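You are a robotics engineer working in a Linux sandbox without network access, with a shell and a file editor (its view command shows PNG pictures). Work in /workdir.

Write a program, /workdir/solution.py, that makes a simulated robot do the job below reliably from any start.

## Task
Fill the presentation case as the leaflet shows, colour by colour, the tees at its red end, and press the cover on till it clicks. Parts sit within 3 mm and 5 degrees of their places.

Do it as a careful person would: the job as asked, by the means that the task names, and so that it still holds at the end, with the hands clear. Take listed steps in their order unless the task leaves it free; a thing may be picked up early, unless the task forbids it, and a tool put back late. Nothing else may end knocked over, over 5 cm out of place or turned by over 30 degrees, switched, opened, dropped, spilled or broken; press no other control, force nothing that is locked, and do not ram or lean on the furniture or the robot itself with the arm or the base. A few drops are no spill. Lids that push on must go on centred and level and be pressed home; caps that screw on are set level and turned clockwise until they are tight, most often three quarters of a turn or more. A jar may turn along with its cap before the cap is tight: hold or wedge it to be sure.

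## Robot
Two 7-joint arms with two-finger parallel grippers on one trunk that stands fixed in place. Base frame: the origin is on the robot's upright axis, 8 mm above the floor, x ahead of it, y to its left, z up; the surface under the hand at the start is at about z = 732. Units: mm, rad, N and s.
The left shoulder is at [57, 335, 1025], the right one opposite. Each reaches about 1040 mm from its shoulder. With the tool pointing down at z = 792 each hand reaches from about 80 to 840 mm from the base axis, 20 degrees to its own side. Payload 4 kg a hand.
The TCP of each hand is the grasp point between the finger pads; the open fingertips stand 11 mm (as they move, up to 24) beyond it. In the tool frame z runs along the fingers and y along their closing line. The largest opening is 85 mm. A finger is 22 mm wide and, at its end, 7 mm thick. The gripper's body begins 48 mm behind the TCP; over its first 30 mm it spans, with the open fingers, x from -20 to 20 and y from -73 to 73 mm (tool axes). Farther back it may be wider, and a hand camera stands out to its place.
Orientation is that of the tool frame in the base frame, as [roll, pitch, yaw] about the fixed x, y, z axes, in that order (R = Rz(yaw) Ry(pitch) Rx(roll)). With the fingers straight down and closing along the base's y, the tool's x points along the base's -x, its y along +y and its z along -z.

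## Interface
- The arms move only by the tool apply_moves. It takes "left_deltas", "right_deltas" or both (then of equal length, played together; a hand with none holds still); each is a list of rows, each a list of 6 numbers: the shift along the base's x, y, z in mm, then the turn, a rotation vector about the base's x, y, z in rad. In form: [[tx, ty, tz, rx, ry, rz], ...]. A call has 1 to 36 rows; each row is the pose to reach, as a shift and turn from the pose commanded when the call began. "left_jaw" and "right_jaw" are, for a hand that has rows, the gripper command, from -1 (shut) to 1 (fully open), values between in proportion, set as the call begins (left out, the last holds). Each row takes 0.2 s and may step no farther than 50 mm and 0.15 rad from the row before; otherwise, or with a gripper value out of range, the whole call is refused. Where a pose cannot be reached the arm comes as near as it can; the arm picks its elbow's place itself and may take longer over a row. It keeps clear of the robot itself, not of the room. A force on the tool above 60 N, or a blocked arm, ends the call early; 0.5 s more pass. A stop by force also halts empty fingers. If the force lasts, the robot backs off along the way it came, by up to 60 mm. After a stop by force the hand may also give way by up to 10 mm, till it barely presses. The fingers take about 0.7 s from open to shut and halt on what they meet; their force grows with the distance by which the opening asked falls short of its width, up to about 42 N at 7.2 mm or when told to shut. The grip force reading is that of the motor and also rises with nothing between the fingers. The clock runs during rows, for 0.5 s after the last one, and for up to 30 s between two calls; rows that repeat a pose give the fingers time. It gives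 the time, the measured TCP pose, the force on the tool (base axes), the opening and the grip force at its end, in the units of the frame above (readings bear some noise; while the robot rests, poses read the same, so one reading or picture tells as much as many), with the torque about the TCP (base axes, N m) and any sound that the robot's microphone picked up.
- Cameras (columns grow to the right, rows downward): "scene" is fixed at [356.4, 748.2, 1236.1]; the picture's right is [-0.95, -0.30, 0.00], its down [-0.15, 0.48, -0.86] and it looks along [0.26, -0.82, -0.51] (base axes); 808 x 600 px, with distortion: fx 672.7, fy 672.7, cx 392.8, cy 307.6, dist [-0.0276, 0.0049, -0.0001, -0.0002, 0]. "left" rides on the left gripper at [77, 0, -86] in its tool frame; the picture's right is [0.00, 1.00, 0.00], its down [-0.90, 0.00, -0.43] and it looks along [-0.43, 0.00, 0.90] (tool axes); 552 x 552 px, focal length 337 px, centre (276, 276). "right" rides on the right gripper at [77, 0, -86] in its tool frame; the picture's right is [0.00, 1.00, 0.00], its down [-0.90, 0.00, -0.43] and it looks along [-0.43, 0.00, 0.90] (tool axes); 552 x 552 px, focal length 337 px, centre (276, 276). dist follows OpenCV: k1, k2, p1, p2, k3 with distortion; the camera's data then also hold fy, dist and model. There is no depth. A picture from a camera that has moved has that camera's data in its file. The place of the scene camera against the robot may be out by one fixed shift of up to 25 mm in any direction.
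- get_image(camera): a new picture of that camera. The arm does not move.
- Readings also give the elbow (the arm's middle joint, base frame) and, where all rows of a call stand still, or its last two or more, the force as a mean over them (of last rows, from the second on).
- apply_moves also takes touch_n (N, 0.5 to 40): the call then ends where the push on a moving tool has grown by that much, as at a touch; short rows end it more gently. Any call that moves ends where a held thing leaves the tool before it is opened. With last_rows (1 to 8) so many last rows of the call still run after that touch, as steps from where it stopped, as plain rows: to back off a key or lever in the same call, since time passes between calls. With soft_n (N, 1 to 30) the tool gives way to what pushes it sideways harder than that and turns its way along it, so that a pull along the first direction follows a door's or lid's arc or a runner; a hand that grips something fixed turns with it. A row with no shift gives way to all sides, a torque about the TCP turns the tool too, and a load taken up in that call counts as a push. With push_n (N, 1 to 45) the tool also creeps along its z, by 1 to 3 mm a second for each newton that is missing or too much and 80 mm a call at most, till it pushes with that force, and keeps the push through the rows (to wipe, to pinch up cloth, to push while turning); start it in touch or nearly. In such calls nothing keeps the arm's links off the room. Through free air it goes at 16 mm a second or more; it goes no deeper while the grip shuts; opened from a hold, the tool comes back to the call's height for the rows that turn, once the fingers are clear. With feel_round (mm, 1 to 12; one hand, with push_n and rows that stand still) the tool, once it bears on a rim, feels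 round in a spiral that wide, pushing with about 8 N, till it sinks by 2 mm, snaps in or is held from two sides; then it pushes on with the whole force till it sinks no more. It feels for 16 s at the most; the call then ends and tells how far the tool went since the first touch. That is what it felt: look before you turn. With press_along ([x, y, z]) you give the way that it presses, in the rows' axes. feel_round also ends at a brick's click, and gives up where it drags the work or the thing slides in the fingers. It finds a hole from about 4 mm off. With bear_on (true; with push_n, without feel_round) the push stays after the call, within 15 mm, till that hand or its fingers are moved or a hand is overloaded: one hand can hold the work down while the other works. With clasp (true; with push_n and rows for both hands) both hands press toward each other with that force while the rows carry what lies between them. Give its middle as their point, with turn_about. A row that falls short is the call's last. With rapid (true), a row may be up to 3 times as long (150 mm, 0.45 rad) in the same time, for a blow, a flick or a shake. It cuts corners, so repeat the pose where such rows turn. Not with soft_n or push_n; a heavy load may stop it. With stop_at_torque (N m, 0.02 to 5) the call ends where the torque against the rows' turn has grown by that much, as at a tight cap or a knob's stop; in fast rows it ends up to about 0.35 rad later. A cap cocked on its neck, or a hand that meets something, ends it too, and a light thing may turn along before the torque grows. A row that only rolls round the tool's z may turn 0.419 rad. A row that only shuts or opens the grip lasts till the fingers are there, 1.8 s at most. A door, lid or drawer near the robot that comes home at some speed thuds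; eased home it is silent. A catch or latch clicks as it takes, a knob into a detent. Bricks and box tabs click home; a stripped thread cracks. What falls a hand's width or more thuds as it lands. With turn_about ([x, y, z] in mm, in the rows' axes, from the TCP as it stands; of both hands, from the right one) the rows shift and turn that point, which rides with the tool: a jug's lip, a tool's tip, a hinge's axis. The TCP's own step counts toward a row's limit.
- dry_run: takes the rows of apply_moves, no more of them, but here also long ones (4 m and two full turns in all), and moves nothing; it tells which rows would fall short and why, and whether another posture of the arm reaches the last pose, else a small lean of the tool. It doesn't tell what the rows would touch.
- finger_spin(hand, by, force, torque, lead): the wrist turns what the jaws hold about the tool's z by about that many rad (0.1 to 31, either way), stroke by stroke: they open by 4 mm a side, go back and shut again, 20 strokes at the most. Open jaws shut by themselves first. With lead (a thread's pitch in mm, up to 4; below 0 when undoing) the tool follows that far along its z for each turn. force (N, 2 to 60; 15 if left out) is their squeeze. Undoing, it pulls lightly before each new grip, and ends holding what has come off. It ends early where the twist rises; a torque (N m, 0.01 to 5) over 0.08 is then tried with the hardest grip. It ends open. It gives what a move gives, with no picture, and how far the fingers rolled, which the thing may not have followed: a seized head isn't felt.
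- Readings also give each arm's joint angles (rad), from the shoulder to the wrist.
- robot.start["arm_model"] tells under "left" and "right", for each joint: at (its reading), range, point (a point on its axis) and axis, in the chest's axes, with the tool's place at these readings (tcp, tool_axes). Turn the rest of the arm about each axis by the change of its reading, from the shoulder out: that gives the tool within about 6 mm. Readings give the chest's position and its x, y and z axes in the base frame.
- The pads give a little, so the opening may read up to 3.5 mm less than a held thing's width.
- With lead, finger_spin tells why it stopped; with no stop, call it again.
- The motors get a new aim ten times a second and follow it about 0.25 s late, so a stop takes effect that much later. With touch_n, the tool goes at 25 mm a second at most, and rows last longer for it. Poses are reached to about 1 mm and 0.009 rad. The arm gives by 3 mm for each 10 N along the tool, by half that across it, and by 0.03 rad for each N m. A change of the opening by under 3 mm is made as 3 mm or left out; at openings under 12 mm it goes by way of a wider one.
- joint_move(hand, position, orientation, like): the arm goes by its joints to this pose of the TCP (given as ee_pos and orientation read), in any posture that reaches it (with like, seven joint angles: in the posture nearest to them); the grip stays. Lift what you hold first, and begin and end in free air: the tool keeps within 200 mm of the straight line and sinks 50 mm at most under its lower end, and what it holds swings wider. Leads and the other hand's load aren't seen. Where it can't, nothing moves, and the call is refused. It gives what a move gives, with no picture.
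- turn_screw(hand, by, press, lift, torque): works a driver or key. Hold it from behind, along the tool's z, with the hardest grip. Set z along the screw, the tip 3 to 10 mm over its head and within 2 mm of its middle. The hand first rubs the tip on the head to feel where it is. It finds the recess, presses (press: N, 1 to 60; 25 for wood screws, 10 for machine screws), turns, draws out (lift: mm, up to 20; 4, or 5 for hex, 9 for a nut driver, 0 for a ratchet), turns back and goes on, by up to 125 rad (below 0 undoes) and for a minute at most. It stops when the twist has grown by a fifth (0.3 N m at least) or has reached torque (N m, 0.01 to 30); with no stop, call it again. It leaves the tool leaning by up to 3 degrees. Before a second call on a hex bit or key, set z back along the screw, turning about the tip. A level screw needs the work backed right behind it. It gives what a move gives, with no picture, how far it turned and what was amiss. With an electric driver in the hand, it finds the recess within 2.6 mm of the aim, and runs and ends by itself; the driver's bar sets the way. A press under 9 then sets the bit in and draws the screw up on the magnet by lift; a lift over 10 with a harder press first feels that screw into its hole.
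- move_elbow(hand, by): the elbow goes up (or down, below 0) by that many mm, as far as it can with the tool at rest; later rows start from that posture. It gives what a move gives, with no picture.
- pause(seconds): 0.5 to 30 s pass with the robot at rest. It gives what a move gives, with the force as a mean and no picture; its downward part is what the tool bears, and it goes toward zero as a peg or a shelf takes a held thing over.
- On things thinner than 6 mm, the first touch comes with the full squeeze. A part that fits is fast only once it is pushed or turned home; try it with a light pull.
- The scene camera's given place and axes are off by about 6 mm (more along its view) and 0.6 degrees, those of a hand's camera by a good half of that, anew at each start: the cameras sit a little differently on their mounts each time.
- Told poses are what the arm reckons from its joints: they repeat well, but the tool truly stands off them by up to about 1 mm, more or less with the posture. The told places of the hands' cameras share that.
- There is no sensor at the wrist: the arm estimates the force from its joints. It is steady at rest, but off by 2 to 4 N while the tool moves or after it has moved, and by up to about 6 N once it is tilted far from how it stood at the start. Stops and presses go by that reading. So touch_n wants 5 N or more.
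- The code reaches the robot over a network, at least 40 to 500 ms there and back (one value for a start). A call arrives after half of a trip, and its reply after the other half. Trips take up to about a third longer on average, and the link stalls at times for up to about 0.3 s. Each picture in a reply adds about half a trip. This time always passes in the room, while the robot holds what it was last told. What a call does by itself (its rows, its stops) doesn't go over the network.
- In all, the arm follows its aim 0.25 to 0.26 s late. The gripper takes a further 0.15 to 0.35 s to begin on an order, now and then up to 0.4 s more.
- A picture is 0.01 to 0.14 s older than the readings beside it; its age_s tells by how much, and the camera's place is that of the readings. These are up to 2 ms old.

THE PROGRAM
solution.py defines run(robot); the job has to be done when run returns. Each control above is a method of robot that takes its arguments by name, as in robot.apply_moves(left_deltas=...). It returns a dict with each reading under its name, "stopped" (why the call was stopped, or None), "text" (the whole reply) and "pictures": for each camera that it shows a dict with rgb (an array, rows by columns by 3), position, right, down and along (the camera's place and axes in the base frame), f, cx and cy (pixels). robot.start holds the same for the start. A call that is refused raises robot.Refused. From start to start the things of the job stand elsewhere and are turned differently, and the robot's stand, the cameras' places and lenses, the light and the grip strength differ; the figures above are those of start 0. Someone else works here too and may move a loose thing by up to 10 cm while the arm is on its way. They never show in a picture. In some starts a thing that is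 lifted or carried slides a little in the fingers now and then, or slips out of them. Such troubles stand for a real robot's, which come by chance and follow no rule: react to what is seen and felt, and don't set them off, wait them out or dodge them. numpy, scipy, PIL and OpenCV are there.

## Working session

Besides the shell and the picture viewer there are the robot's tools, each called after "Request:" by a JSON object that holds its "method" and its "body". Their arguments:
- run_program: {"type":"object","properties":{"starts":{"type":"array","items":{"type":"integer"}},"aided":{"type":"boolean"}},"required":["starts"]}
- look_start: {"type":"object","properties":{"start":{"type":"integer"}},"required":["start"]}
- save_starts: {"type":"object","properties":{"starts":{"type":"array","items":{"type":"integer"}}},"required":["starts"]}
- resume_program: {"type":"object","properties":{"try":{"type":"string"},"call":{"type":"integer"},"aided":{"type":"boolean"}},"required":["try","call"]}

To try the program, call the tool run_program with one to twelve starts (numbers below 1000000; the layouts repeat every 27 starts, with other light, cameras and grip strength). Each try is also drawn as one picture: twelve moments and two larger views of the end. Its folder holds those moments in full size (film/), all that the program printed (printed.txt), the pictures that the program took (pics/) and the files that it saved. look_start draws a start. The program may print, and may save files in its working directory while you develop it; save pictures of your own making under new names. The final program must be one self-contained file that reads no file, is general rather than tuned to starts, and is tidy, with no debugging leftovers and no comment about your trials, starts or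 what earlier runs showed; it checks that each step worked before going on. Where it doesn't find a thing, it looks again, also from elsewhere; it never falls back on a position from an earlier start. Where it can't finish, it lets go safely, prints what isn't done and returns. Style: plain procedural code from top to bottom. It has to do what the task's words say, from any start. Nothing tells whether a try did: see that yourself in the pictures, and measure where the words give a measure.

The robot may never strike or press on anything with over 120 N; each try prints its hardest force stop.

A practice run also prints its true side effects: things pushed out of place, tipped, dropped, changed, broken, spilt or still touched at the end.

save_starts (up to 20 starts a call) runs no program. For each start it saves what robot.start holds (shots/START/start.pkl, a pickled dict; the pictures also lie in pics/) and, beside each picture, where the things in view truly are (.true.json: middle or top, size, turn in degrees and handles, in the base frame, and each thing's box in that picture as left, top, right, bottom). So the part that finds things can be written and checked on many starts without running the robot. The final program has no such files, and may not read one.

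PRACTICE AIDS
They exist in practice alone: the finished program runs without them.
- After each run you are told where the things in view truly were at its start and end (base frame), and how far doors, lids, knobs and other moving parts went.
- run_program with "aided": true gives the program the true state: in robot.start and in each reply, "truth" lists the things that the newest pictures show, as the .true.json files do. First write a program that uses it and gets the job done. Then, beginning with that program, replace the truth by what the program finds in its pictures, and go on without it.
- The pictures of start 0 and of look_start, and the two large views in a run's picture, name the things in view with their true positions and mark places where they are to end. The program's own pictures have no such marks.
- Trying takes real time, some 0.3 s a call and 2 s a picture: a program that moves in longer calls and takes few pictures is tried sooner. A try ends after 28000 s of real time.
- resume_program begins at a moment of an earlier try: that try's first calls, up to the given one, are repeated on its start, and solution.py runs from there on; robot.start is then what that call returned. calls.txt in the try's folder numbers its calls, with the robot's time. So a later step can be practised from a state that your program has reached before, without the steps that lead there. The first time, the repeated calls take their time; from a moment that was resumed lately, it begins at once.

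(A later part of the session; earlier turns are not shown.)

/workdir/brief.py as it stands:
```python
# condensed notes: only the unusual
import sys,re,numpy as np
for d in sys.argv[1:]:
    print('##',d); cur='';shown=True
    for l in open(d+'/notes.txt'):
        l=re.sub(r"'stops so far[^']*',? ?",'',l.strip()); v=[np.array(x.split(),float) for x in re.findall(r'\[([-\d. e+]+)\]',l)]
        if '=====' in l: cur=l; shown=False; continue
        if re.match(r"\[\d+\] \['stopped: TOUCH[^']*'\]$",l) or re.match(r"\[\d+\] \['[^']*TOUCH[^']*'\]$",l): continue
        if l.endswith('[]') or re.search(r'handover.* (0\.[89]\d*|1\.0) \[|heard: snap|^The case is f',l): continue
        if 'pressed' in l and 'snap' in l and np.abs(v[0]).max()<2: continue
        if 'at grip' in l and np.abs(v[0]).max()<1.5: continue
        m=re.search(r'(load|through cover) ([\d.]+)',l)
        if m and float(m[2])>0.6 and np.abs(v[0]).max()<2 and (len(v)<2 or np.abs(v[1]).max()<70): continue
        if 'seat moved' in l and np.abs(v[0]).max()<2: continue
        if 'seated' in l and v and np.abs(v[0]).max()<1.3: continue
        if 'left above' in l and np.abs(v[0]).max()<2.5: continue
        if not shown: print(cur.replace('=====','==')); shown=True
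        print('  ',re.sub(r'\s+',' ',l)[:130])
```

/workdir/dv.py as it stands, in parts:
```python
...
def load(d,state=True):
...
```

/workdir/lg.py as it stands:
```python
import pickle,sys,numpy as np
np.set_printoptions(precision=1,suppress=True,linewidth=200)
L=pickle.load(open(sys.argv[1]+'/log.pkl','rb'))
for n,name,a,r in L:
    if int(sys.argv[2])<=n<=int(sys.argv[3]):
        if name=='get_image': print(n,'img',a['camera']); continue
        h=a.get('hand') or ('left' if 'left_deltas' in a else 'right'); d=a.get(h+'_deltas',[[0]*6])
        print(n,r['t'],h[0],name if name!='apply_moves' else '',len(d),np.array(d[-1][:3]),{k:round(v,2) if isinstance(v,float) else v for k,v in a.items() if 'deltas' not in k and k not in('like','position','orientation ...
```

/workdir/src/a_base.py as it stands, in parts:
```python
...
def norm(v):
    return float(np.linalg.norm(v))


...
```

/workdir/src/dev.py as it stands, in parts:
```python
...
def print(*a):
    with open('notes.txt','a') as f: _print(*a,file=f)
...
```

Request:
{"method": "run_program", "body": {"starts": [115,123,124,125,126,132,133,134,135,136,137,138], "aided": true}}

```text
start 115: the program ran to its end; ended at 814 s after 349 calls; force stops 0; side effects: none; picture: runs/029_start115/film.png
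truly, at the start (base frame, mm): presentation case middle [526.0, -9.0, 748.0], turned 158.0 degrees; green insert middle [438.0, 289.0, 754.0], turned 153.0 degrees; white lake ball middle [755.0, 314.0, 761.0], turned 83.0 degrees; yellow lake ball middle [677.0, 364.0, 761.0], turned 78.0 degrees; white lake ball middle [700.0, 239.0, 761.0], turned 88.0 degrees; orange lake ball middle [689.0, 302.0, 761.0], turned 83.0 degrees; pink lake ball middle [767.0, 252.0, 761.0], turned 83.0 degrees; orange lake ball middle [743.0, 377.0, 761.0], turned 83.0 degrees; pitch mark repairer middle [727.0, -174.0, 764.0], turned -77.0 degrees; red castle tee middle [792.0, -320.0, 739.0], turned 14.0 degrees; blue castle tee middle [876.0, -217.0, 739.0], turned 167.0 degrees; yellow castle tee middle [766.0, -345.0, 762.0], turned -77.0 degrees; pink castle tee middle [747.0, -261.0, 765.0], turned -77.0 degrees; clear cover middle [563.0, -292.0, 779.0], turned 55.0 degrees; tee block middle [747.0, -260.0, 746.0], turned -77.0 degrees
truly, at the end (base frame, mm): presentation case middle [529.0, -9.0, 748.0], turned 159.0 degrees; green insert middle [529.0, -10.0, 766.0], turned 159.0 degrees; white lake ball middle [499.0, -27.0, 781.0], turned 11.0 degrees; yellow lake ball middle [545.0, -45.0, 781.0], turned 36.0 degrees; white lake ball middle [591.0, -63.0, 781.0], turned 46.0 degrees; orange lake ball middle [610.0, -13.0, 781.0], turned 42.0 degrees; pink lake ball middle [564.0, 5.0, 781.0], turned 72.0 degrees; orange lake ball middle [519.0, 23.0, 781.0], turned 41.0 degrees; pitch mark repairer middle [464.0, -25.0, 774.0], turned -22.0 degrees; red castle tee middle [466.0, 56.0, 766.0], turned 160.0 degrees; blue castle tee middle [456.0, 32.0, 769.0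], turned 42.0 degrees; yellow castle tee middle [447.0, 8.0, 772.0], turned 7.0 degrees; pink castle tee middle [438.0, -16.0, 775.0], turned -30.0 degrees; clear cover middle [529.0, -9.0, 791.0], turned 159.0 degrees

start 123: the program ran to its end; ended at 737 s after 297 calls; force stops 0; side effects: none; picture: runs/029_start123/film.png
truly, at the start (base frame, mm): presentation case middle [544.0, -26.0, 751.0], turned -158.0 degrees; green insert middle [476.0, 257.0, 757.0], turned 97.0 degrees; white lake ball middle [761.0, 213.0, 763.0], turned 77.0 degrees; yellow lake ball middle [688.0, 272.0, 763.0], turned 72.0 degrees; white lake ball middle [700.0, 142.0, 763.0], turned 82.0 degrees; orange lake ball middle [694.0, 207.0, 763.0], turned 77.0 degrees; pink lake ball middle [767.0, 148.0, 763.0], turned 81.0 degrees; orange lake ball middle [755.0, 278.0, 763.0], turned 73.0 degrees; pitch mark repairer middle [774.0, -204.0, 767.0], turned -82.0 degrees; red castle tee middle [716.0, -261.0, 743.0], turned 0.0 degrees; blue castle tee middle [763.0, -103.0, 743.0], turned -140.0 degrees; yellow castle tee middle [798.0, -371.0, 765.0], turned -82.0 degrees; pink castle tee middle [786.0, -288.0, 768.0], turned -82.0 degrees; clear cover middle [530.0, -302.0, 780.0], turned -128.0 degrees; tee block middle [786.0, -288.0, 749.0], turned -82.0 degrees; ball rest middle [727.0, 210.0, 742.0], turned -85.0 degrees
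truly, at the end (base frame, mm): presentation case middle [544.0, -26.0, 751.0], turned -158.0 degrees; green insert middle [545.0, -27.0, 769.0], turned -158.0 degrees; white lake ball middle [535.0, -58.0, 782.0], turned 39.0 degrees; yellow lake ball middle [579.0, -41.0, 782.0], turned 34.0 degrees; white lake ball middle [623.0, -23.0, 782.0], turned 63.0 degrees; orange lake ball middle [604.0, 25.0, 782.0], turned -130.0 degrees; pink lake ball middle [560.0, 7.0, 782.0], turned 134.0 degrees; orange lake ball middle [516.0, -10.0, 782.0], turned -116.0 degrees; pitch mark repairer middle [509.0, -80.0, 776.0], turned 22.0 degrees; red castle tee middle [456.0, -21.0, 769.0], turned 42.0 degrees; blue castle tee middle [466.0, -45.0, 771.0], turned 111.0 degrees; yellow castle tee middle [475.0, -67.0, 774.0], turned 73.0 degrees; pink castle tee middle [484.0, -90.0, 777.0], turned -18.0 degrees; clear cover middle [544.0, -26.0, 792.0], turned -158.0 degrees

start 124: the program ran to its end; ended at 737 s after 317 calls; force stops 0; side effects: none; picture: runs/029_start124/film.png
truly, at the start (base frame, mm): presentation case middle [501.0, 69.0, 756.0], turned -175.0 degrees; green insert middle [403.0, 256.0, 762.0], turned -147.0 degrees; white lake ball middle [757.0, 316.0, 768.0], turned 70.0 degrees; yellow lake ball middle [692.0, 381.0, 768.0], turned 62.0 degrees; white lake ball middle [688.0, 256.0, 768.0], turned 78.0 degrees; orange lake ball middle [690.0, 319.0, 768.0], turned 70.0 degrees; pink lake ball middle [755.0, 254.0, 768.0], turned 78.0 degrees; orange lake ball middle [759.0, 379.0, 768.0], turned 63.0 degrees; pitch mark repairer middle [728.0, -120.0, 771.0], turned -88.0 degrees; red castle tee middle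 [861.0, -219.0, 747.0], turned 29.0 degrees; blue castle tee middle [743.0, 0.0, 747.0], turned -96.0 degrees; yellow castle tee middle [734.0, -290.0, 769.0], turned -88.0 degrees; pink castle tee middle [731.0, -206.0, 772.0], turned -88.0 degrees; clear cover middle [575.0, -245.0, 785.0], turned 122.0 degrees; tee block middle [731.0, -205.0, 753.0], turned -88.0 degrees; ball rest middle [724.0, 317.0, 747.0], turned -92.0 degrees
truly, at the end (base frame, mm): presentation case middle [499.0, 70.0, 756.0], turned -175.0 degrees; green insert middle [499.0, 70.0, 773.0], turned -175.0 degrees; white lake ball middle [480.0, 43.0, 787.0], turned 16.0 degrees; yellow lake ball middle [528.0, 47.0, 787.0], turned 8.0 degrees; white lake ball middle [575.0, 51.0, 787.0], turned 43.0 degrees; orange lake ball middle [570.0, 102.0, 787.0], turned 44.0 degrees; pink lake ball middle [523.0, 98.0, 787.0], turned 103.0 degrees; orange lake ball middle [476.0, 94.0, 787.0], turned -112.0 degrees; pitch mark repairer middle [449.0, 30.0, 781.0], turned 5.0 degrees; red castle tee middle [416.0, 100.0, 773.0], turned 38.0 degrees; blue castle tee middle [418.0, 75.0, 776.0], turned 96.0 degrees; yellow castle tee middle [421.0, 50.0, 779.0], turned 56.0 degrees; pink castle tee middle [423.0, 26.0, 781.0], turned -44.0 degrees; clear cover middle [499.0, 70.0, 796.0], turned -175.0 degrees

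start 125: the program ran to its end; ended at 719 s after 309 calls; force stops 0; side effects: none; picture: runs/029_start125/film.png
truly, at the start (base frame, mm): presentation case middle [636.0, 23.0, 764.0], turned 11.0 degrees; green insert middle [485.0, 291.0, 770.0], turned -9.0 degrees; white lake ball middle [762.0, 245.0, 776.0], turned 72.0 degrees; yellow lake ball middle [697.0, 310.0, 776.0], turned 71.0 degrees; white lake ball middle [697.0, 180.0, 776.0], turned 73.0 degrees; orange lake ball middle [697.0, 245.0, 776.0], turned 72.0 degrees; pink lake ball middle [762.0, 180.0, 776.0], turned 75.0 degrees; orange lake ball middle [763.0, 310.0, 776.0], turned 69.0 degrees; pitch mark repairer middle [741.0, -241.0, 779.0], turned -85.0 degrees; red castle tee middle [828.0, -329.0, 755.0], turned 13.0 degrees; blue castle tee middle [825.0, -197.0, 755.0], turned -58.0 degrees; yellow castle tee middle [755.0, -407.0, 777.0], turned -85.0 degrees; pink castle tee middle [748.0, -325.0, 780.0], turned -85.0 degrees; clear cover middle [536.0, -245.0, 793.0], turned -84.0 degrees; ball rest middle [730.0, 245.0, 755.0], turned -90.0 degrees; tee block middle [748.0, -325.0, 761.0], turned -85.0 degrees
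truly, at the end (base frame, mm): presentation case middle [637.0, 26.0, 764.0], turned 12.0 degrees; green insert middle [638.0, 26.0, 781.0], turned 12.0 degrees; white lake ball middle [653.0, 55.0, 794.0], turned 44.0 degrees; yellow lake ball middle [607.0, 45.0, 794.0], turned 33.0 degrees; white lake ball middle [561.0, 36.0, 794.0], turned 45.0 degrees; orange lake ball middle [572.0, -14.0, 794.0], turned 43.0 degrees; pink lake ball middle [618.0, -4.0, 794.0], turned 117.0 degrees; orange lake ball middle [664.0, 5.0, 794.0], turned -151.0 degrees; pitch mark repairer middle [682.0, 72.0, 788.0], turned 12.0 degrees; red castle tee middle [723.0, 5.0, 781.0], turned -5.0 degrees; blue castle tee middle [718.0, 29.0, 784.0], turned -118.0 degrees; yellow castle tee middle [713.0, 54.0, 786.0], turned -88.0 degrees; pink castle tee middle [708.0, 78.0, 789.0], turned -38.0 degrees; clear cover middle [637.0, 26.0, 804.0], turned 11.0 degrees

start 126: the program ran to its end; ended at 641 s after 296 calls; force stops 0; side effects: none; picture: runs/029_start126/film.png
truly, at the start (base frame, mm): presentation case middle [510.0, -105.0, 758.0], turned -32.0 degrees; green insert middle [438.0, 159.0, 763.0], turned 21.0 degrees; white lake ball middle [721.0, 279.0, 770.0], turned 65.0 degrees; yellow lake ball middle [661.0, 352.0, 770.0], turned 62.0 degrees; white lake ball middle [645.0, 223.0, 770.0], turned 68.0 degrees; orange lake ball middle [653.0, 287.0, 770.0], turned 65.0 degrees; pink lake ball middle [712.0, 214.0, 770.0], turned 67.0 degrees; orange lake ball middle [729.0, 343.0, 770.0], turned 63.0 degrees; pitch mark repairer middle [702.0, -217.0, 773.0], turned -83.0 degrees; red castle tee middle [791.0, -186.0, 749.0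], turned -17.0 degrees; blue castle tee middle [756.0, -137.0, 749.0], turned -105.0 degrees; yellow castle tee middle [721.0, -380.0, 771.0], turned -83.0 degrees; pink castle tee middle [712.0, -299.0, 773.0], turned -83.0 degrees; clear cover middle [562.0, -364.0, 786.0], turned -178.0 degrees; ball rest middle [687.0, 283.0, 749.0], turned -97.0 degrees; tee block middle [712.0, -299.0, 755.0], turned -83.0 degrees
truly, at the end (base frame, mm): presentation case middle [512.0, -104.0, 758.0], turned -31.0 degrees; green insert middle [512.0, -103.0, 774.0], turned -31.0 degrees; white lake ball middle [542.0, -92.0, 788.0], turned -6.0 degrees; yellow lake ball middle [503.0, -68.0, 788.0], turned 20.0 degrees; white lake ball middle [464.0, -44.0, 788.0], turned 37.0 degrees; orange lake ball middle [437.0, -87.0, 788.0], turned 15.0 degrees; pink lake ball middle [477.0, -111.0, 788.0], turned 65.0 degrees; orange lake ball middle [516.0, -135.0, 788.0], turned -179.0 degrees; pitch mark repairer middle [574.0, -100.0, 782.0], turned -32.0 degrees; red castle tee middle [559.0, -175.0, 774.0], turned 150.0 degrees; blue castle tee middle [572.0, -154.0, 777.0], turned 59.0 degrees; yellow castle tee middle [584.0, -134.0, 780.0], turned 38.0 degrees; pink castle tee middle [597.0, -113.0, 783.0], turned -32.0 degrees; clear cover middle [512.0, -104.0, 797.0], turned -31.0 degrees; ball rest middle [687.0, 283.0, 749.0], turned -97.0 degrees

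start 132: the program ran to its end; ended at 640 s after 294 calls; force stops 0; side effects: none; picture: runs/029_start132/film.png
truly, at the start (base frame, mm): presentation case middle [470.0, 12.0, 749.0], turned -27.0 degrees; green insert middle [506.0, 272.0, 755.0], turned 158.0 degrees; white lake ball middle [779.0, 248.0, 762.0], turned 74.0 degrees; yellow lake ball middle [711.0, 311.0, 762.0], turned 73.0 degrees; white lake ball middle [715.0, 181.0, 762.0], turned 74.0 degrees; orange lake ball middle [713.0, 246.0, 762.0], turned 74.0 degrees; pink lake ball middle [780.0, 183.0, 762.0], turned 75.0 degrees; orange lake ball middle [777.0, 313.0, 762.0], turned 72.0 degrees; pitch mark repairer middle [680.0, -221.0, 764.0], turned -109.0 degrees; red castle tee middle [819.0, -295.0, 741.0], turned -180.0 degrees; blue castle tee middle [749.0, -81.0, 741.0], turned -156.0 degrees; yellow castle tee middle [626.0, -379.0, 762.0], turned -109.0 degrees; pink castle tee middle [653.0, -301.0, 765.0], turned -109.0 degrees; clear cover middle [458.0, -265.0, 778.0], turned 111.0 degrees; tee block middle [653.0, -301.0, 747.0], turned -109.0 degrees; ball rest middle [746.0, 247.0, 740.0], turned -88.0 degrees
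truly, at the end (base frame, mm): presentation case middle [470.0, 15.0, 749.0], turned -26.0 degrees; green insert middle [470.0, 16.0, 766.0], turned -26.0 degrees; white lake ball middle [499.0, 29.0, 780.0], turned 28.0 degrees; yellow lake ball middle [457.0, 50.0, 780.0], turned 27.0 degrees; white lake ball middle [416.0, 71.0, 780.0], turned 27.0 degrees; orange lake ball middle [393.0, 26.0, 780.0], turned 19.0 degrees; pink lake ball middle [435.0, 5.0, 780.0], turned 80.0 degrees; orange lake ball middle [477.0, -16.0, 780.0], turned -95.0 degrees; pitch mark repairer middle [533.0, 24.0, 774.0], turned -26.0 degrees; red castle tee middle [524.0, -52.0, 766.0], turned 156.0 degrees; blue castle tee middle [534.0, -30.0, 769.0], turned 80.0 degrees; yellow castle tee middle [546.0, -8.0, 772.0], turned 3.0 degrees; pink castle tee middle [556.0, 14.0, 775.0], turned -66.0 degrees; clear cover middle [470.0, 15.0, 789.0], turned 154.0 degrees; tee block middle [653.0, -301.0, 747.0], turned -109.0 degrees

start 133: the program ran to its end; ended at 752 s after 310 calls; force stops 0; side effects: none; picture: runs/029_start133/film.png
truly, at the start (base frame, mm): presentation case middle [495.0, -13.0, 759.0], turned -180.0 degrees; green insert middle [420.0, 245.0, 764.0], turned -83.0 degrees; white lake ball middle [694.0, 294.0, 771.0], turned 88.0 degrees; yellow lake ball middle [615.0, 342.0, 771.0], turned 88.0 degrees; white lake ball middle [652.0, 211.0, 771.0], turned 88.0 degrees; orange lake ball middle [633.0, 276.0, 771.0], turned 88.0 degrees; pink lake ball middle [713.0, 229.0, 771.0], turned 88.0 degrees; orange lake ball middle [675.0, 359.0, 771.0], turned 88.0 degrees; pitch mark repairer middle [702.0, -115.0, 774.0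], turned -83.0 degrees; red castle tee middle [643.0, -269.0, 750.0], turned 48.0 degrees; blue castle tee middle [682.0, -176.0, 750.0], turned -166.0 degrees; yellow castle tee middle [722.0, -285.0, 772.0], turned -83.0 degrees; clear cover middle [461.0, -252.0, 788.0], turned -171.0 degrees; ball rest middle [664.0, 285.0, 749.0], turned -74.0 degrees
truly, at the end (base frame, mm): presentation case middle [495.0, -11.0, 759.0], turned -180.0 degrees; green insert middle [495.0, -12.0, 776.0], turned -180.0 degrees; white lake ball middle [474.0, -38.0, 790.0], turned 39.0 degrees; yellow lake ball middle [522.0, -38.0, 790.0], turned 38.0 degrees; white lake ball middle [570.0, -38.0, 790.0], turned 58.0 degrees; orange lake ball middle [570.0, 14.0, 790.0], turned 59.0 degrees; pink lake ball middle [522.0, 14.0, 790.0], turned 98.0 degrees; orange lake ball middle [474.0, 14.0, 790.0], turned 58.0 degrees; pitch mark repairer middle [442.0, -49.0, 784.0], turned -180.0 degrees; red castle tee middle [415.0, 25.0, 776.0], turned 19.0 degrees; blue castle tee middle [415.0, 0.0, 779.0], turned 86.0 degrees; yellow castle tee middle [414.0, -24.0, 782.0], turned -50.0 degrees; pink castle tee middle [415.0, -50.0, 785.0], turned -70.0 degrees; clear cover middle [495.0, -11.0, 800.0], turned -180.0 degrees; ball rest middle [664.0, 285.0, 749.0], turned -74.0 degrees

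start 134: the program ran to its end; ended at 832 s after 350 calls; force stops 0; side effects: none; picture: runs/029_start134/film.png
truly, at the start (base frame, mm): presentation case middle [607.0, -114.0, 747.0], turned 179.0 degrees; green insert middle [421.0, 189.0, 753.0], turned -54.0 degrees; white lake ball middle [729.0, 221.0, 760.0], turned 77.0 degrees; yellow lake ball middle [661.0, 281.0, 760.0], turned 82.0 degrees; white lake ball middle [673.0, 149.0, 760.0], turned 72.0 degrees; orange lake ball middle [667.0, 215.0, 760.0], turned 77.0 degrees; pink lake ball middle [735.0, 155.0, 760.0], turned 79.0 degrees; orange lake ball middle [723.0, 286.0, 760.0], turned 76.0 degrees; pitch mark repairer middle [743.0, -223.0, 763.0], turned -87.0 degrees; red castle tee middle [784.0, -281.0, 739.0], turned 175.0 degrees; blue castle tee middle [623.0, -253.0, 739.0], turned -2.0 degrees; yellow castle tee middle [753.0, -390.0, 761.0], turned -87.0 degrees; pink castle tee middle [748.0, -307.0, 763.0], turned -87.0 degrees; clear cover middle [568.0, -422.0, 776.0], turned -108.0 degrees; tee block middle [748.0, -307.0, 745.0], turned -87.0 degrees
truly, at the end (base frame, mm): presentation case middle [607.0, -114.0, 747.0], turned -180.0 degrees; green insert middle [607.0, -113.0, 764.0], turned -180.0 degrees; white lake ball middle [586.0, -138.0, 778.0], turned 35.0 degrees; yellow lake ball middle [633.0, -138.0, 778.0], turned -178.0 degrees; white lake ball middle [680.0, -138.0, 778.0], turned 63.0 degrees; orange lake ball middle [680.0, -87.0, 778.0], turned -124.0 degrees; pink lake ball middle [633.0, -88.0, 778.0], turned 98.0 degrees; orange lake ball middle [586.0, -88.0, 778.0], turned 65.0 degrees; pitch mark repairer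 middle [554.0, -149.0, 772.0], turned 0.0 degrees; red castle tee middle [528.0, -76.0, 764.0], turned 81.0 degrees; blue castle tee middle [528.0, -101.0, 767.0], turned 90.0 degrees; yellow castle tee middle [528.0, -125.0, 770.0], turned -116.0 degrees; pink castle tee middle [529.0, -149.0, 773.0], turned 40.0 degrees; clear cover middle [607.0, -114.0, 788.0], turned 0.0 degrees

start 135: the program ran to its end; ended at 665 s after 292 calls; force stops 0; side effects: none; picture: runs/029_start135/film.png
truly, at the start (base frame, mm): presentation case middle [502.0, -27.0, 747.0], turned -76.0 degrees; green insert middle [507.0, 278.0, 752.0], turned -84.0 degrees; white lake ball middle [734.0, 282.0, 759.0], turned 87.0 degrees; yellow lake ball middle [657.0, 328.0, 759.0], turned 86.0 degrees; white lake ball middle [689.0, 205.0, 759.0], turned 87.0 degrees; orange lake ball middle [673.0, 266.0, 759.0], turned 87.0 degrees; pink lake ball middle [750.0, 220.0, 759.0], turned 84.0 degrees; orange lake ball middle [718.0, 344.0, 759.0], turned 89.0 degrees; pitch mark repairer middle [739.0, -124.0, 762.0], turned -78.0 degrees; red castle tee middle [672.0, -226.0, 738.0], turned 151.0 degrees; blue castle tee middle [679.0, -167.0, 738.0], turned -112.0 degrees; yellow castle tee middle [775.0, -292.0, 760.0], turned -78.0 degrees; pink castle tee middle [758.0, -209.0, 763.0], turned -78.0 degrees; clear cover middle [497.0, -330.0, 776.0], turned -121.0 degrees; ball rest middle [703.0, 274.0, 737.0], turned -76.0 degrees; tee block middle [757.0, -209.0, 744.0], turned -78.0 degrees
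truly, at the end (base frame, mm): presentation case middle [504.0, -28.0, 747.0], turned -76.0 degrees; green insert middle [504.0, -27.0, 764.0], turned -76.0 degrees; white lake ball middle [534.0, -41.0, 778.0], turned 109.0 degrees; yellow lake ball middle [523.0, 6.0, 778.0], turned 40.0 degrees; white lake ball middle [511.0, 53.0, 778.0], turned 101.0 degrees; orange lake ball middle [461.0, 40.0, 778.0], turned 80.0 degrees; pink lake ball middle [472.0, -7.0, 778.0], turned 29.0 degrees; orange lake ball middle [484.0, -54.0, 778.0], turned 133.0 degrees; pitch mark repairer middle [553.0, -70.0, 772.0], turned -76.0 degrees; red castle tee middle [487.0, -115.0, 764.0], turned 104.0 degrees; blue castle tee middle [512.0, -108.0, 767.0], turned 13.0 degrees; yellow castle tee middle [536.0, -103.0, 770.0], turned -8.0 degrees; pink castle tee middle [561.0, -96.0, 773.0], turned -43.0 degrees; clear cover middle [504.0, -28.0, 788.0], turned -76.0 degrees

start 136: the program ran to its end; ended at 703 s after 307 calls; force stops 0; side effects: none; picture: runs/029_start136/film.png
truly, at the start (base frame, mm): presentation case middle [462.0, -91.0, 764.0], turned 155.0 degrees; green insert middle [420.0, 186.0, 770.0], turned -40.0 degrees; white lake ball middle [766.0, 217.0, 776.0], turned 85.0 degrees; yellow lake ball middle [687.0, 265.0, 776.0], turned 81.0 degrees; white lake ball middle [716.0, 139.0, 776.0], turned 90.0 degrees; orange lake ball middle [702.0, 202.0, 776.0], turned 85.0 degrees; pink lake ball middle [780.0, 153.0, 776.0], turned 80.0 degrees; orange lake ball middle [751.0, 280.0, 776.0], turned 90.0 degrees; pitch mark repairer middle [762.0, -224.0, 780.0], turned -101.0 degrees; red castle tee middle [603.0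, -265.0, 755.0], turned 23.0 degrees; blue castle tee middle [658.0, -260.0, 755.0], turned 141.0 degrees; yellow castle tee middle [730.0, -397.0, 778.0], turned -101.0 degrees; pink castle tee middle [745.0, -311.0, 781.0], turned -101.0 degrees; clear cover middle [388.0, -339.0, 794.0], turned 157.0 degrees; tee block middle [745.0, -311.0, 761.0], turned -101.0 degrees
truly, at the end (base frame, mm): presentation case middle [464.0, -91.0, 764.0], turned 155.0 degrees; green insert middle [464.0, -92.0, 782.0], turned 155.0 degrees; white lake ball middle [433.0, -107.0, 796.0], turned 19.0 degrees; yellow lake ball middle [478.0, -128.0, 796.0], turned 36.0 degrees; white lake ball middle [523.0, -149.0, 796.0], turned 35.0 degrees; orange lake ball middle [545.0, -101.0, 796.0], turned -140.0 degrees; pink lake ball middle [501.0, -80.0, 796.0], turned 86.0 degrees; orange lake ball middle [456.0, -59.0, 796.0], turned 65.0 degrees; pitch mark repairer middle [398.0, -103.0, 790.0], turned 155.0 degrees; red castle tee middle [405.0, -22.0, 782.0], turned -15.0 degrees; blue castle tee middle [395.0, -46.0, 785.0], turned 64.0 degrees; yellow castle tee middle [383.0, -68.0, 788.0], turned -127.0 degrees; pink castle tee middle [373.0, -92.0, 791.0], turned -36.0 degrees; clear cover middle [464.0, -91.0, 806.0], turned 155.0 degrees

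start 137: the program ran to its end; ended at 746 s after 301 calls; force stops 0; side effects: none; picture: runs/029_start137/film.png
truly, at the start (base frame, mm): presentation case middle [530.0, 79.0, 758.0], turned -175.0 degrees; green insert middle [409.0, 259.0, 764.0], turned 10.0 degrees; white lake ball middle [737.0, 351.0, 771.0], turned 70.0 degrees; yellow lake ball middle [675.0, 418.0, 771.0], turned 63.0 degrees; white lake ball middle [669.0, 290.0, 771.0], turned 76.0 degrees; orange lake ball middle [672.0, 354.0, 771.0], turned 70.0 degrees; pink lake ball middle [735.0, 287.0, 771.0], turned 63.0 degrees; orange lake ball middle [740.0, 415.0, 771.0], turned 76.0 degrees; pitch mark repairer middle [733.0, -93.0, 774.0], turned -93.0 degrees; red castle tee middle [651.0, -138.0, 749.0], turned 155.0 degrees; blue castle tee middle [729.0, 23.0, 749.0], turned -53.0 degrees; yellow castle tee middle [723.0, -270.0, 772.0], turned -93.0 degrees; pink castle tee middle [728.0, -182.0, 775.0], turned -93.0 degrees; clear cover middle [494.0, -211.0, 788.0], turned 59.0 degrees; tee block middle [728.0, -182.0, 755.0], turned -93.0 degrees
truly, at the end (base frame, mm): presentation case middle [532.0, 79.0, 758.0], turned -174.0 degrees; green insert middle [532.0, 79.0, 776.0], turned -174.0 degrees; white lake ball middle [513.0, 50.0, 790.0], turned 12.0 degrees; yellow lake ball middle [563.0, 55.0, 790.0], turned 19.0 degrees; white lake ball middle [612.0, 60.0, 790.0], turned 52.0 degrees; orange lake ball middle [607.0, 113.0, 790.0], turned 36.0 degrees; pink lake ball middle [557.0, 108.0, 790.0], turned 89.0 degrees; orange lake ball middle [508.0, 103.0, 790.0], turned 41.0 degrees; pitch mark repairer middle [480.0, 36.0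, 784.0], turned -175.0 degrees; red castle tee middle [445.0, 110.0, 776.0], turned 27.0 degrees; blue castle tee middle [447.0, 84.0, 779.0], turned 96.0 degrees; yellow castle tee middle [450.0, 57.0, 782.0], turned 56.0 degrees; pink castle tee middle [453.0, 32.0, 785.0], turned -79.0 degrees; clear cover middle [532.0, 79.0, 801.0], turned -174.0 degrees; ball rest middle [704.0, 352.0, 748.0], turned -92.0 degrees

start 138: the program ran to its end; ended at 666 s after 303 calls; force stops 0; side effects: none; picture: runs/029_start138/film.png
truly, at the start (base frame, mm): presentation case middle [505.0, -58.0, 754.0], turned -115.0 degrees; green insert middle [466.0, 265.0, 760.0], turned -161.0 degrees; white lake ball middle [764.0, 259.0, 766.0], turned 60.0 degrees; yellow lake ball middle [714.0, 337.0, 766.0], turned 56.0 degrees; white lake ball middle [686.0, 211.0, 766.0], turned 64.0 degrees; orange lake ball middle [699.0, 274.0, 766.0], turned 60.0 degrees; pink lake ball middle [750.0, 197.0, 766.0], turned 65.0 degrees; orange lake ball middle [778.0, 322.0, 766.0], turned 53.0 degrees; pitch mark repairer middle [704.0, -214.0, 769.0], turned -89.0 degrees; red castle tee middle [785.0, -288.0, 746.0], turned -9.0 degrees; blue castle tee middle [657.0, -121.0, 746.0], turned 115.0 degrees; yellow castle tee middle [707.0, -382.0, 768.0], turned -89.0 degrees; pink castle tee middle [706.0, -299.0, 770.0], turned -89.0 degrees; clear cover middle [436.0, -325.0, 783.0], turned -168.0 degrees; ball rest middle [732.0, 267.0, 745.0], turned -103.0 degrees; tee block middle [706.0, -298.0, 751.0], turned -89.0 degrees
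truly, at the end (base frame, mm): presentation case middle [507.0, -59.0, 754.0], turned -114.0 degrees; green insert middle [507.0, -59.0, 771.0], turned -114.0 degrees; white lake ball middle [522.0, -88.0, 785.0], turned 66.0 degrees; yellow lake ball middle [541.0, -45.0, 785.0], turned 1.0 degrees; white lake ball middle [561.0, -2.0, 785.0], turned 60.0 degrees; orange lake ball middle [514.0, 18.0, 785.0], turned 55.0 degrees; pink lake ball middle [495.0, -25.0, 785.0], turned 21.0 degrees; orange lake ball middle [476.0, -67.0, 785.0], turned -22.0 degrees; pitch mark repairer middle [518.0, -121.0, 779.0], turned -114.0 degrees; red castle tee middle [442.0, -116.0, 771.0], turned 36.0 degrees; blue castle tee middle [464.0, -127.0, 774.0], turned -62.0 degrees; yellow castle tee middle [486.0, -137.0, 777.0], turned -14.0 degrees; pink castle tee middle [508.0, -146.0, 780.0], turned -43.0 degrees; clear cover middle [507.0, -59.0, 795.0], turned -114.0 degrees; tee block middle [706.0, -298.0, 751.0], turned -89.0 degrees
```

```bash
cd /workdir; ./py brief.py runs/029_* | grep -v "END\|== cover"; grep -L "The case is filled" runs/029_*/notes.txt
```

```text
## runs/029_start115
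193 == blue tee 406.6
   [221] ['heard: thud', 'stopped in row 5 (left hand): the held thing left the tool']
   Trying again: the blue tee has left the fingers
## runs/029_start123
## runs/029_start124
   Trying again: the insert is not where it was
201 == blue tee 437.1
   228 left above [0. 0.21 3.49] [ 0.3 -1. 3.3]
   313 left above [0.57 0.86 2.77] [ 1.2 -1.2 -1.7]
## runs/029_start125
32 == insert 71.2
   [40] ['heard: thud', 'stopped in row 13 (left hand): the held thing left the tool']
   Trying again: the insert has left the fingers
109 == white ball 1 231.3
   119 load 0.95 [ 0. 0.23 -2.89] [0. 0. 0.]
201 == blue tee 433.4
   218 handover [415. -20. 824.93] 0.7 [2.61 0.8 1.57] [ 0. 0.06 -0. ]
   231 left above [-0.04 -0.11 2.51] [1.7 0.6 0.7]
   Trying again: the cover is not where it was
   304 left above [0.26 1.11 3.36] [ 0.5 -1.5 -0.5]
## runs/029_start126
192 == blue tee 392.9
   218 left above [-0.66 0.22 21.79] [0. 0.5 0.7]
   222 left above [1.02 0.22 4.9 ] [0.3 0.2 1.6]
   286 load 0.91 [ 0.57 -1.01 2.39] [13.17 7.64 -1.14]
   293 pressed [2.09 0.61 0.09] {'snap'}
## runs/029_start132
101 == white ball 1 205.6
   111 load 1.0 [ 0.05 -0.14 -2.52] [0. 0. 0.]
146 == orange ball 4 296.7
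   156 load 0.99 [-0.35 -0.19 -8.06] [0. 0. 0.]
194 == blue tee 402.0
   222 left above [ 0.31 -0.24 3.25] [-0.9 -0.6 2.8]
   284 load 0.88 [ 1.3 -0.08 3.22] [-0.45 3.89 -2.23]
   290 left above [-0.23 0.6 3.84] [0.1 0.9 0.7]
## runs/029_start133
178 == pink tee 395.9
   188 load 0.54 [ 0.45 -0.08 0. ] [ 6.25 -53.95 -0.68]
## runs/029_start134
34 == insert 80.9
   [42] ['heard: thud', 'stopped in row 8 (left hand): the held thing left the tool']
   Trying again: the insert has left the fingers
159 == orange ball 4 352.4
   170 load 0.98 [-0.21 -0.31 -5.55] [0. 0. 0.]
206 == blue tee 462.9
   [217] ['stopped in row 6 (right hand): the held thing left the tool']
   Trying again: the blue tee has left the fingers
266 == red tee 612.6
   [293] ['heard: thud', 'stopped in row 5 (left hand): the held thing left the tool']
   Trying again: the red tee has left the fingers
   331 seated orange ball 4 [-0.04 1.36 0. ]
## runs/029_start135
32 == insert 77.5
   69 seated insert [-1.59 0.51 -0.22]
176 == pink tee 378.9
   186 load 0.45 [ 1.38 -0.16 0. ] [ 3.61 42.74 0.09]
   288 left above [0.46 1.22 4.47] [ 1.7 0. -2.5]
   289 pressed [0.66 1.4 2.57] {'snap'}
## runs/029_start136
34 == insert 76.6
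   45 load 0.99 [0.1 0.2 3.38] [ 4.34 -40.81 1.21]
   [286] ['stopped in row 7 (right hand): the held thing left the tool']
   Trying again: the cover has left the fingers
   303 left above [1.17 0.09 3.28] [ 0.5 -0.3 -1.7]
## runs/029_start137
162 == orange ball 6 372.3
   172 load 0.98 [-0.9 -0.49 -2.22] [0. 0. 0.]
241 == red tee 577.6
   258 handover [480. 255. 817.63] 0.78 [0.68 0.07 0.42] [-0. -0.04 -0. ]
   Trying again: the cover is not where it was
   295 left above [1.15 0.29 2.69] [-0.8 0.3 -0.5]
## runs/029_start138
32 == insert 65.5
   [40] ['heard: thud', 'stopped in row 9 (left hand): the held thing left the tool']
   Trying again: the insert has left the fingers
186 == pink tee 380.7
   196 load 0.6 [1.48 0.04 0. ] [ 3.03 -24.95 0.08]
   198 left above [-0.3 0.45 2.87] [-0.4 -0.5 -1.4]
```

```bash
cd /workdir && for b in 020 021 027 028 029; do echo $b $(ls -d runs/${b}_* | wc -l) $(grep -h "has left the fingers" runs/${b}_*/notes.txt | sed 's/.*: the //; s/ has.*//' | sort | uniq -c | tr '\n' ' '); done; ./py lg.py runs/029_start115 214 223 | cut -c1-170; ./py lg.py runs/029_start134 212 219| cut -c1-170;  ./py lg.py runs/029_start134 286 295| cut -c1-170; ./py lg.py runs/029_start126 212 224| cut -c1-170; ./py lg.py runs/029_start138 36 44| cut -c1-170
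```

```text
020 4 3 repairer
021 8 2 blue tee
027 12 1 blue tee 2 repairer
028 12 1 cover
029 12 2 blue tee 1 cover 3 insert 1 red tee
214 img left
215 466.2 l  8 [ -1.    1.4 -34.1] {'touch_n': 12, 'left_jaw': -0.63} [476.4, -173.7, 785.1] F [1.0, -0.1, 2.2] w 16.0 0.1 
216 470.4 l  17 [ -0.2  -0.1 -30.9] {'touch_n': 6.0} [476.4, -173.5, 758.7] F [0.5, 0.8, 1.5] w 16.3 0.2 stopped in row 17 (left hand): the force on the tool changed by a
217 472.2 l  4 [0. 0. 0.] {'left_jaw': -1.0} [476.5, -173.6, 758.7] F [0.8, 0.4, 0.7] w 4.8 34.7 
218 474.3 l  7 [ 0.  0. 26.] {} [476.3, -173.8, 784.3] F [-0.4, -1.4, 0.3] w 4.8 34.6 
219 481.2 l  22 [ 71.  259.9  77.1] {} [548.0, 86.2, 862.2] F [-0.8, -1.5, 0.7] w 4.8 34.8 
220 483.5 l  8 [ 27.  101.1  -0.8] {} [574.5, 187.3, 860.2] F [-1.1, -3.0, 0.4] w 4.8 34.9 
221 484.8 l  11 [  0.5   0.  -46.8] {'touch_n': 12} [574.6, 187.1, 841.1] F [-0.7, -1.7, 1.2] w 0.0 28.4 stopped in row 5 (left hand): the held thing left the tool; the c
222 489.9 l  22 [-70.8  14.3  92.6] {'left_jaw': 1.0} [503.7, 201.4, 933.1] F [-0.2, -1.5, 0.8] w 85.1 0.1 
223 494.2 l  18 [-63.4  12.9   0.6] {'left_jaw': 1.0} [440.3, 214.1, 933.5] F [1.4, -0.3, 0.3] w 85.1 0.1 
212 482.5 r  7 [ -0.3   0.6 -27.2] {'touch_n': 12} [621.9, -239.6, 818.3] F [-1.8, 0.2, -0.2] w 85.2 0.0 
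213 img right
214 485.2 r  8 [  1.2   0.4 -34.8] {'touch_n': 12, 'right_jaw': -0.63} [623.5, -239.0, 782.9] F [-0.8, 0.8, 1.0] w 16.0 0.1 
215 489.4 r  17 [ -0.4  -0.2 -30.4] {'touch_n': 6.0} [623.2, -239.5, 757.5] F [0.0, -0.3, 0.6] w 16.0 0.5 stopped in row 17 (right hand): the force on the tool changed by
216 491.3 r  4 [0. 0. 0.] {'right_jaw': -1.0} [623.3, -239.5, 757.5] F [0.5, -0.2, -0.1] w 4.8 38.2 
217 492.9 r  7 [ 0.  0. 26.] {} [623.6, -240.0, 781.1] F [0.3, 1.4, 0.8] w 0.0 33.5 stopped in row 6 (right hand): the held thing left the tool; the commanded pose is now
218 497.2 r  17 [-135.4   -4.2  151.8] {'right_jaw': 1.0} [488.5, -243.8, 933.3] F [0.2, 0.0, -0.2] w 85.2 0.2 
219 img right
286 img left
287 670.7 l  8 [ -0.3   0.8 -34.1] {'touch_n': 12, 'left_jaw': -0.63} [409.1, -163.4, 784.1] F [-0.6, 0.5, 0.2] w 16.0 0.0 
288 674.8 l  17 [ -0.3   0.3 -31.2] {'touch_n': 6.0} [409.7, -164.0, 757.7] F [-0.6, -0.2, 1.5] w 16.0 0.1 stopped in row 17 (left hand): the force on the tool changed by
289 676.8 l  4 [0. 0. 0.] {'left_jaw': -1.0} [409.7, -164.0, 757.7] F [-0.5, -0.4, 0.8] w 4.8 38.4 
290 678.9 l  7 [ 0.  0. 26.] {} [410.0, -163.8, 783.8] F [-0.8, -0.1, 0.0] w 4.8 38.2 
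291 685.9 l  22 [ 67.6 189.   76. ] {} [477.3, 25.3, 859.2] F [-0.9, 0.0, 1.1] w 4.8 38.7 
292 688.0 l  7 [22.8 62.8  0.6] {} [499.8, 88.0, 859.5] F [-0.5, 1.2, -0.3] w 4.8 38.8 
293 689.5 l  11 [  0.3   0.1 -48.1] {'touch_n': 12} [500.2, 88.2, 839.3] F [-1.6, 1.1, -0.1] w 0.0 33.1 stopped in row 5 (left hand): the held thing left the tool; the co
294 694.8 l  22 [ -29.7 -107.   123.6] {'left_jaw': 1.0} [470.1, -19.6, 962.9] F [-0.2, 0.0, -0.3] w 84.8 0.0 
295 697.1 l  8 [-11.  -40.1   0. ] {'left_jaw': 1.0} [459.0, -59.3, 963.4] F [-0.6, 0.3, 0.3] w 84.8 0.1 
212 441.6 l  6 [-0.1 36.2 34.5] {} [554.7, 140.7, 878.1] F [-1.3, 1.2, -1.0] w 11.2 46.5 
213 445.6 r  16 [-154.6 -495.5  120.6] {} [400.0, -501.2, 1013.8] F [-0.6, 1.0, -0.5] w 22.1 0.0 
214 450.3 l  19 [  16.2 -295.2   17.6] {} [570.8, -155.3, 895.6] F [-0.6, 0.4, 1.0] w 11.2 47.0 
215 452.7 l  9 [  0.    0.4 -35.5] {'touch_n': 12} [571.2, -154.3, 860.5] F [-1.8, -0.2, 1.6] w 11.2 46.6 
216 img left
217 454.9 l  6 [ -1.8   0.1 -22.2] {'touch_n': 12} [569.1, -154.4, 838.0] F [-0.4, -0.2, -0.2] w 11.2 47.1 
218 456.9 l  20 [  0.3   0.2 -37.7] {'touch_n': 8} [568.7, -154.1, 831.1] F [0.0, 0.5, 0.7] w 11.2 46.5 stopped in row 7 (left hand): the force on the tool changed by as 
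219 458.4 l  4 [0. 0. 8.] {} [569.3, -154.3, 840.9] F [0.2, 1.6, -0.3] w 11.2 46.5 
220 img left
221 459.6 l  2 [ 0.3  0.5 -2.5] {'touch_n': 12} [569.5, -153.9, 838.3] F [0.6, 1.4, 0.8] w 11.2 47.1 
222 463.6 l  20 [  0.1   0.1 -37.9] {'touch_n': 8} [570.5, -153.6, 814.3] F [0.3, 0.2, 1.6] w 11.2 46.5 stopped in row 17 (left hand): the force on the tool changed by as
223 465.2 l  4 [0. 0. 0.] {'left_jaw': -0.6} [569.6, -153.0, 814.2] F [0.1, 0.8, 0.5] w 17.7 0.1 
224 467.5 l  8 [ 0.  0. 60.] {} [569.8, -153.6, 874.1] F [0.4, 0.3, 1.6] w 17.7 0.0 
36 73.2 l  8 [  0.1  -0.  -34.3] {'touch_n': 12, 'left_jaw': -0.48} [414.7, 254.9, 814.0] F [-0.2, -0.7, -1.0] w 22.0 0.2 
37 75.6 l  8 [ -0.4  -0.5 -26.3] {'touch_n': 9.0} [413.7, 254.4, 787.4] F [-1.0, -2.6, -1.6] w 22.0 0.0 
38 77.5 l  4 [0. 0. 0.] {'left_jaw': -1.0} [414.7, 253.8, 787.6] F [-1.3, -2.9, -0.4] w 11.2 39.6 
39 79.6 l  7 [ 0.  0. 26.] {} [414.0, 253.9, 813.5] F [-1.3, -1.2, -2.2] w 11.2 40.4 
40 81.8 l  19 [  63.3 -355.9   76. ] {} [433.8, 143.5, 890.1] F [1.5, -0.7, -0.7] w 0.0 30.8 stopped in row 9 (left hand): the held thing left the tool; the commanded pos
41 84.5 l  10 [ -41.1 -147.9   80.2] {'left_jaw': 1.0} [392.8, -4.9, 969.8] F [1.0, -1.0, -0.5] w 85.2 0.0 
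42 img left
43 89.1 l  11 [  21.8  204.7 -109.2] {'left_jaw': 1.0} [414.6, 200.6, 860.9] F [1.4, 0.3, -0.7] w 85.2 0.1 
44 90.6 l  4 [  0.   -0.8 -14. ] {'touch_n': 12} [414.8, 199.3, 847.0] F [-1.3, -1.0, -0.4] w 85.2 0.1 
```

```bash
cd /workdir && cat > tmp/x.py <<'E'
import pickle,glob,numpy as np
# every spike grip: how long it lasted, how far it was carried, how it ended
for d in sorted(glob.glob('runs/02[1789]_*')):
    try: L=pickle.load(open(d+'/log.pkl','rb'))
    except Exception: continue
    L=[x for x in L if 'left_ee_pos' in x[3]]
    out=[]
    for h in ('left','right'):
        t0=None
        for n,name,a,r in L:
            w=r[h+'_grip_width']; p=np.array(r[h+'_ee_pos'])
            if t0 is None and a.get(h+'_jaw')==-1 and 3<w<6.2 : t0=r['t']; path=0; last=p; n0=n; w0=w; z0=p[2]; zm=0
            elif t0 is not None:
                path+=np.linalg.norm(p-last); last=p; zm=max(zm,p[2]-z0)
                if w<1 or w>8:
                    out.append('%s%d w%.1f %.0fs %.0fmm z%.0f %s'%(h[0],n0,w0,r['t']-t0,path,zm,'DROP' if w<1 else '')); t0=None
    print(d[5:],' | '.join(out))
E
python3 tmp/x.py; grep -h handover runs/029_*/notes.txt | tr -s ' ' | cut -c1-110
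```

```text
021_start23 l219 w4.7 24s 82mm z54  | r187 w4.7 4s 92mm z86 DROP | r197 w4.7 25s 424mm z56 
021_start24 r198 w4.7 20s 316mm z54  | r239 w4.7 23s 547mm z85 
021_start25 
021_start26 l246 w4.7 26s 316mm z85  | r188 w4.7 30s 349mm z86 
021_start29 l187 w5.2 26s 398mm z54  | r226 w5.2 25s 328mm z57 
021_start30 r187 w4.9 27s 353mm z55  | r229 w4.9 30s 575mm z86 
021_start43 l188 w4.8 24s 407mm z55  | r239 w4.8 26s 180mm z86 
021_start44 r183 w4.8 28s 482mm z85  | r227 w4.8 28s 577mm z85 
027_start100 r183 w4.8 25s 395mm z55 
027_start101 r182 w4.8 22s 323mm z54  | r223 w4.8 26s 580mm z102 
027_start102 r189 w5.1 6s 91mm z85 DROP | r208 w4.8 26s 338mm z54  | r254 w5.1 26s 403mm z85 
027_start103 r184 w4.8 24s 466mm z62  | r225 w4.8 24s 563mm z89 
027_start104 
027_start105 r186 w4.8 26s 316mm z54  | r228 w4.8 24s 544mm z84 
027_start106 r194 w4.8 26s 285mm z58  | r236 w4.8 26s 465mm z85 
027_start107 l244 w4.8 25s 286mm z55  | r192 w4.8 24s 350mm z86 
027_start108 l206 w4.8 31s 396mm z55  | r246 w4.8 24s 276mm z55 
027_start109 r194 w4.8 25s 372mm z54  | r235 w4.8 30s 318mm z86 
027_start110 l222 w5.1 22s 416mm z59  | r261 w5.1 23s 321mm z57 
027_start111 r183 w4.8 24s 351mm z54  | r224 w4.8 23s 560mm z86 
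028_start112 r182 w5.2 27s 433mm z86  | r237 w5.2 28s 359mm z85 
028_start113 r190 w4.8 28s 440mm z85  | r253 w4.8 27s 157mm z54 
028_start114 l196 w5.3 28s 136mm z55  | l254 w4.8 28s 130mm z62 
028_start115 l293 w4.8 30s 400mm z85  | r234 w4.8 20s 79mm z54 
028_start116 l197 w5.2 32s 424mm z85  | r239 w5.2 25s 555mm z86 
028_start117 
028_start118 r190 w4.8 25s 357mm z56  | r231 w4.8 24s 434mm z85 
028_start119 r183 w4.8 27s 340mm z86  | r225 w4.8 26s 364mm z55 
028_start120 r183 w4.8 28s 366mm z56  | r234 w4.8 25s 350mm z59 
028_start121 r183 w4.8 25s 536mm z93  | r225 w4.8 27s 483mm z67 
028_start122 l205 w4.8 31s 206mm z85  | r246 w4.8 25s 488mm z85 
028_start131 r185 w4.8 26s 401mm z55 
029_start115 l217 w4.8 13s 430mm z104 DROP | l304 w4.8 34s 455mm z103  | r236 w4.8 32s 443mm z121 
029_start123 r202 w4.9 33s 467mm z103  | r252 w4.9 32s 533mm z110 
029_start124 r210 w4.9 28s 489mm z102  | r272 w4.9 30s 223mm z103 
029_start125 r210 w4.7 31s 521mm z102  | r260 w4.4 35s 574mm z103 
029_start126 r200 w4.7 25s 374mm z103  | r251 w4.7 28s 416mm z102 
029_start132 r203 w5.0 30s 376mm z102  | r250 w5.0 28s 588mm z102 
029_start133 r217 w4.8 32s 410mm z104  | r265 w4.8 32s 518mm z103 
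029_start134 l289 w4.8 13s 327mm z102 DROP | r216 w4.8 2s 24mm z24 DROP | r227 w4.8 29s 396mm z102  | r305 w4.4 30s 187mm z103 
029_start135 r200 w4.8 27s 279mm z103  | r247 w4.8 29s 342mm z103 
029_start136 r204 w4.8 26s 430mm z102  | r253 w4.8 31s 366mm z102 
029_start137 l251 w5.1 32s 527mm z102  | r201 w5.1 33s 415mm z102 
029_start138 r210 w4.8 28s 410mm z104  | r258 w4.8 32s 608mm z104 
 243 handover [ 420. -160. 808.66] 0.91 [-0.26 0.4 0.04] [-0. -0.02 -0. ]
 312 handover [560. 170. 808.66] 1.0 [ 0.94 -0.28 -0.37] [ 0. -0.07 0. ]
 209 handover [455. 130. 812.09] 0.84 [ 0.46 -0.18 1. ] [-0. 0. 0.]
 259 handover [455. 130. 812.09] 0.95 [ 0.32 -0.15 0.21] [ 0. -0.03 -0. ]
 216 handover [ 370. -120. 816.15] 0.9 [1.31 0.47 2.52] [0. 0.02 0. ]
 279 handover [ 370. -120. 816.15] 1.0 [-1.47 -0.34 1.17] [ 0. -0. 0.]
 218 handover [415. -20. 824.93] 0.7 [2.61 0.8 1.57] [ 0. 0.06 -0. ]
 268 handover [415. -15. 824.93] 0.91 [ 0.34 1.14 -0.03] [ 0. -0.01 -0. ]
 206 handover [555. 75. 818.72] 0.94 [1.92 0.01 3.11] [-0. 0.02 0. ]
 258 handover [555. 75. 818.72] 0.84 [0.67 0.49 0.29] [-0. -0.02 0. ]
 210 handover [575. 160. 809.4] 0.85 [ 0.48 -1.46 2.56] [0. 0.01 0. ]
 257 handover [575. 160. 809.4] 0.94 [ 0.66 -1.3 0.39] [ 0. -0.03 0. ]
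 224 handover [500. 170. 818.89] 0.87 [ 1.11 -0.92 1.38] [ 0. -0.03 -0. ]
 272 handover [500. 170. 818.89] 0.96 [ 0.94 -0.18 -0.21] [-0. -0.06 -0. ]
 234 handover [480. 60. 807.9] 0.89 [1.47 1.42 1.3 ] [-0. -0. 0.]
 312 handover [500. 65. 807.9] 0.95 [ 1.08 1.28 -0.38] [-0. -0.02 -0. ]
 206 handover [670. 35. 807.65] 0.86 [2.22 0.05 2.38] [-0. -0.01 -0. ]
 254 handover [670. 40. 807.65] 0.94 [ 1.61 -0.1 0.07] [ 0. -0.06 -0. ]
 210 handover [530. 75. 823.2] 0.9 [ 0.21 -0.86 -0.35] [-0. -0.03 -0. ]
 260 handover [595. 45. 823.2] 0.94 [ 0.23 -0.32 -1.15] [-0. -0.03 0. ]
 208 handover [475. 255. 817.63] 0.89 [ 0.51 -0.43 0.26] [ 0. -0.01 -0. ]
 258 handover [480. 255. 817.63] 0.78 [0.68 0.07 0.42] [-0. -0.04 -0. ]
 217 handover [370. 70. 815.26] 0.91 [ 0.79 -0.23 0.06] [-0. 0.02 -0. ]
 266 handover [370. 70. 815.26] 0.85 [ 0.73 0.64 -0.51] [-0. -0.06 -0. ]
```

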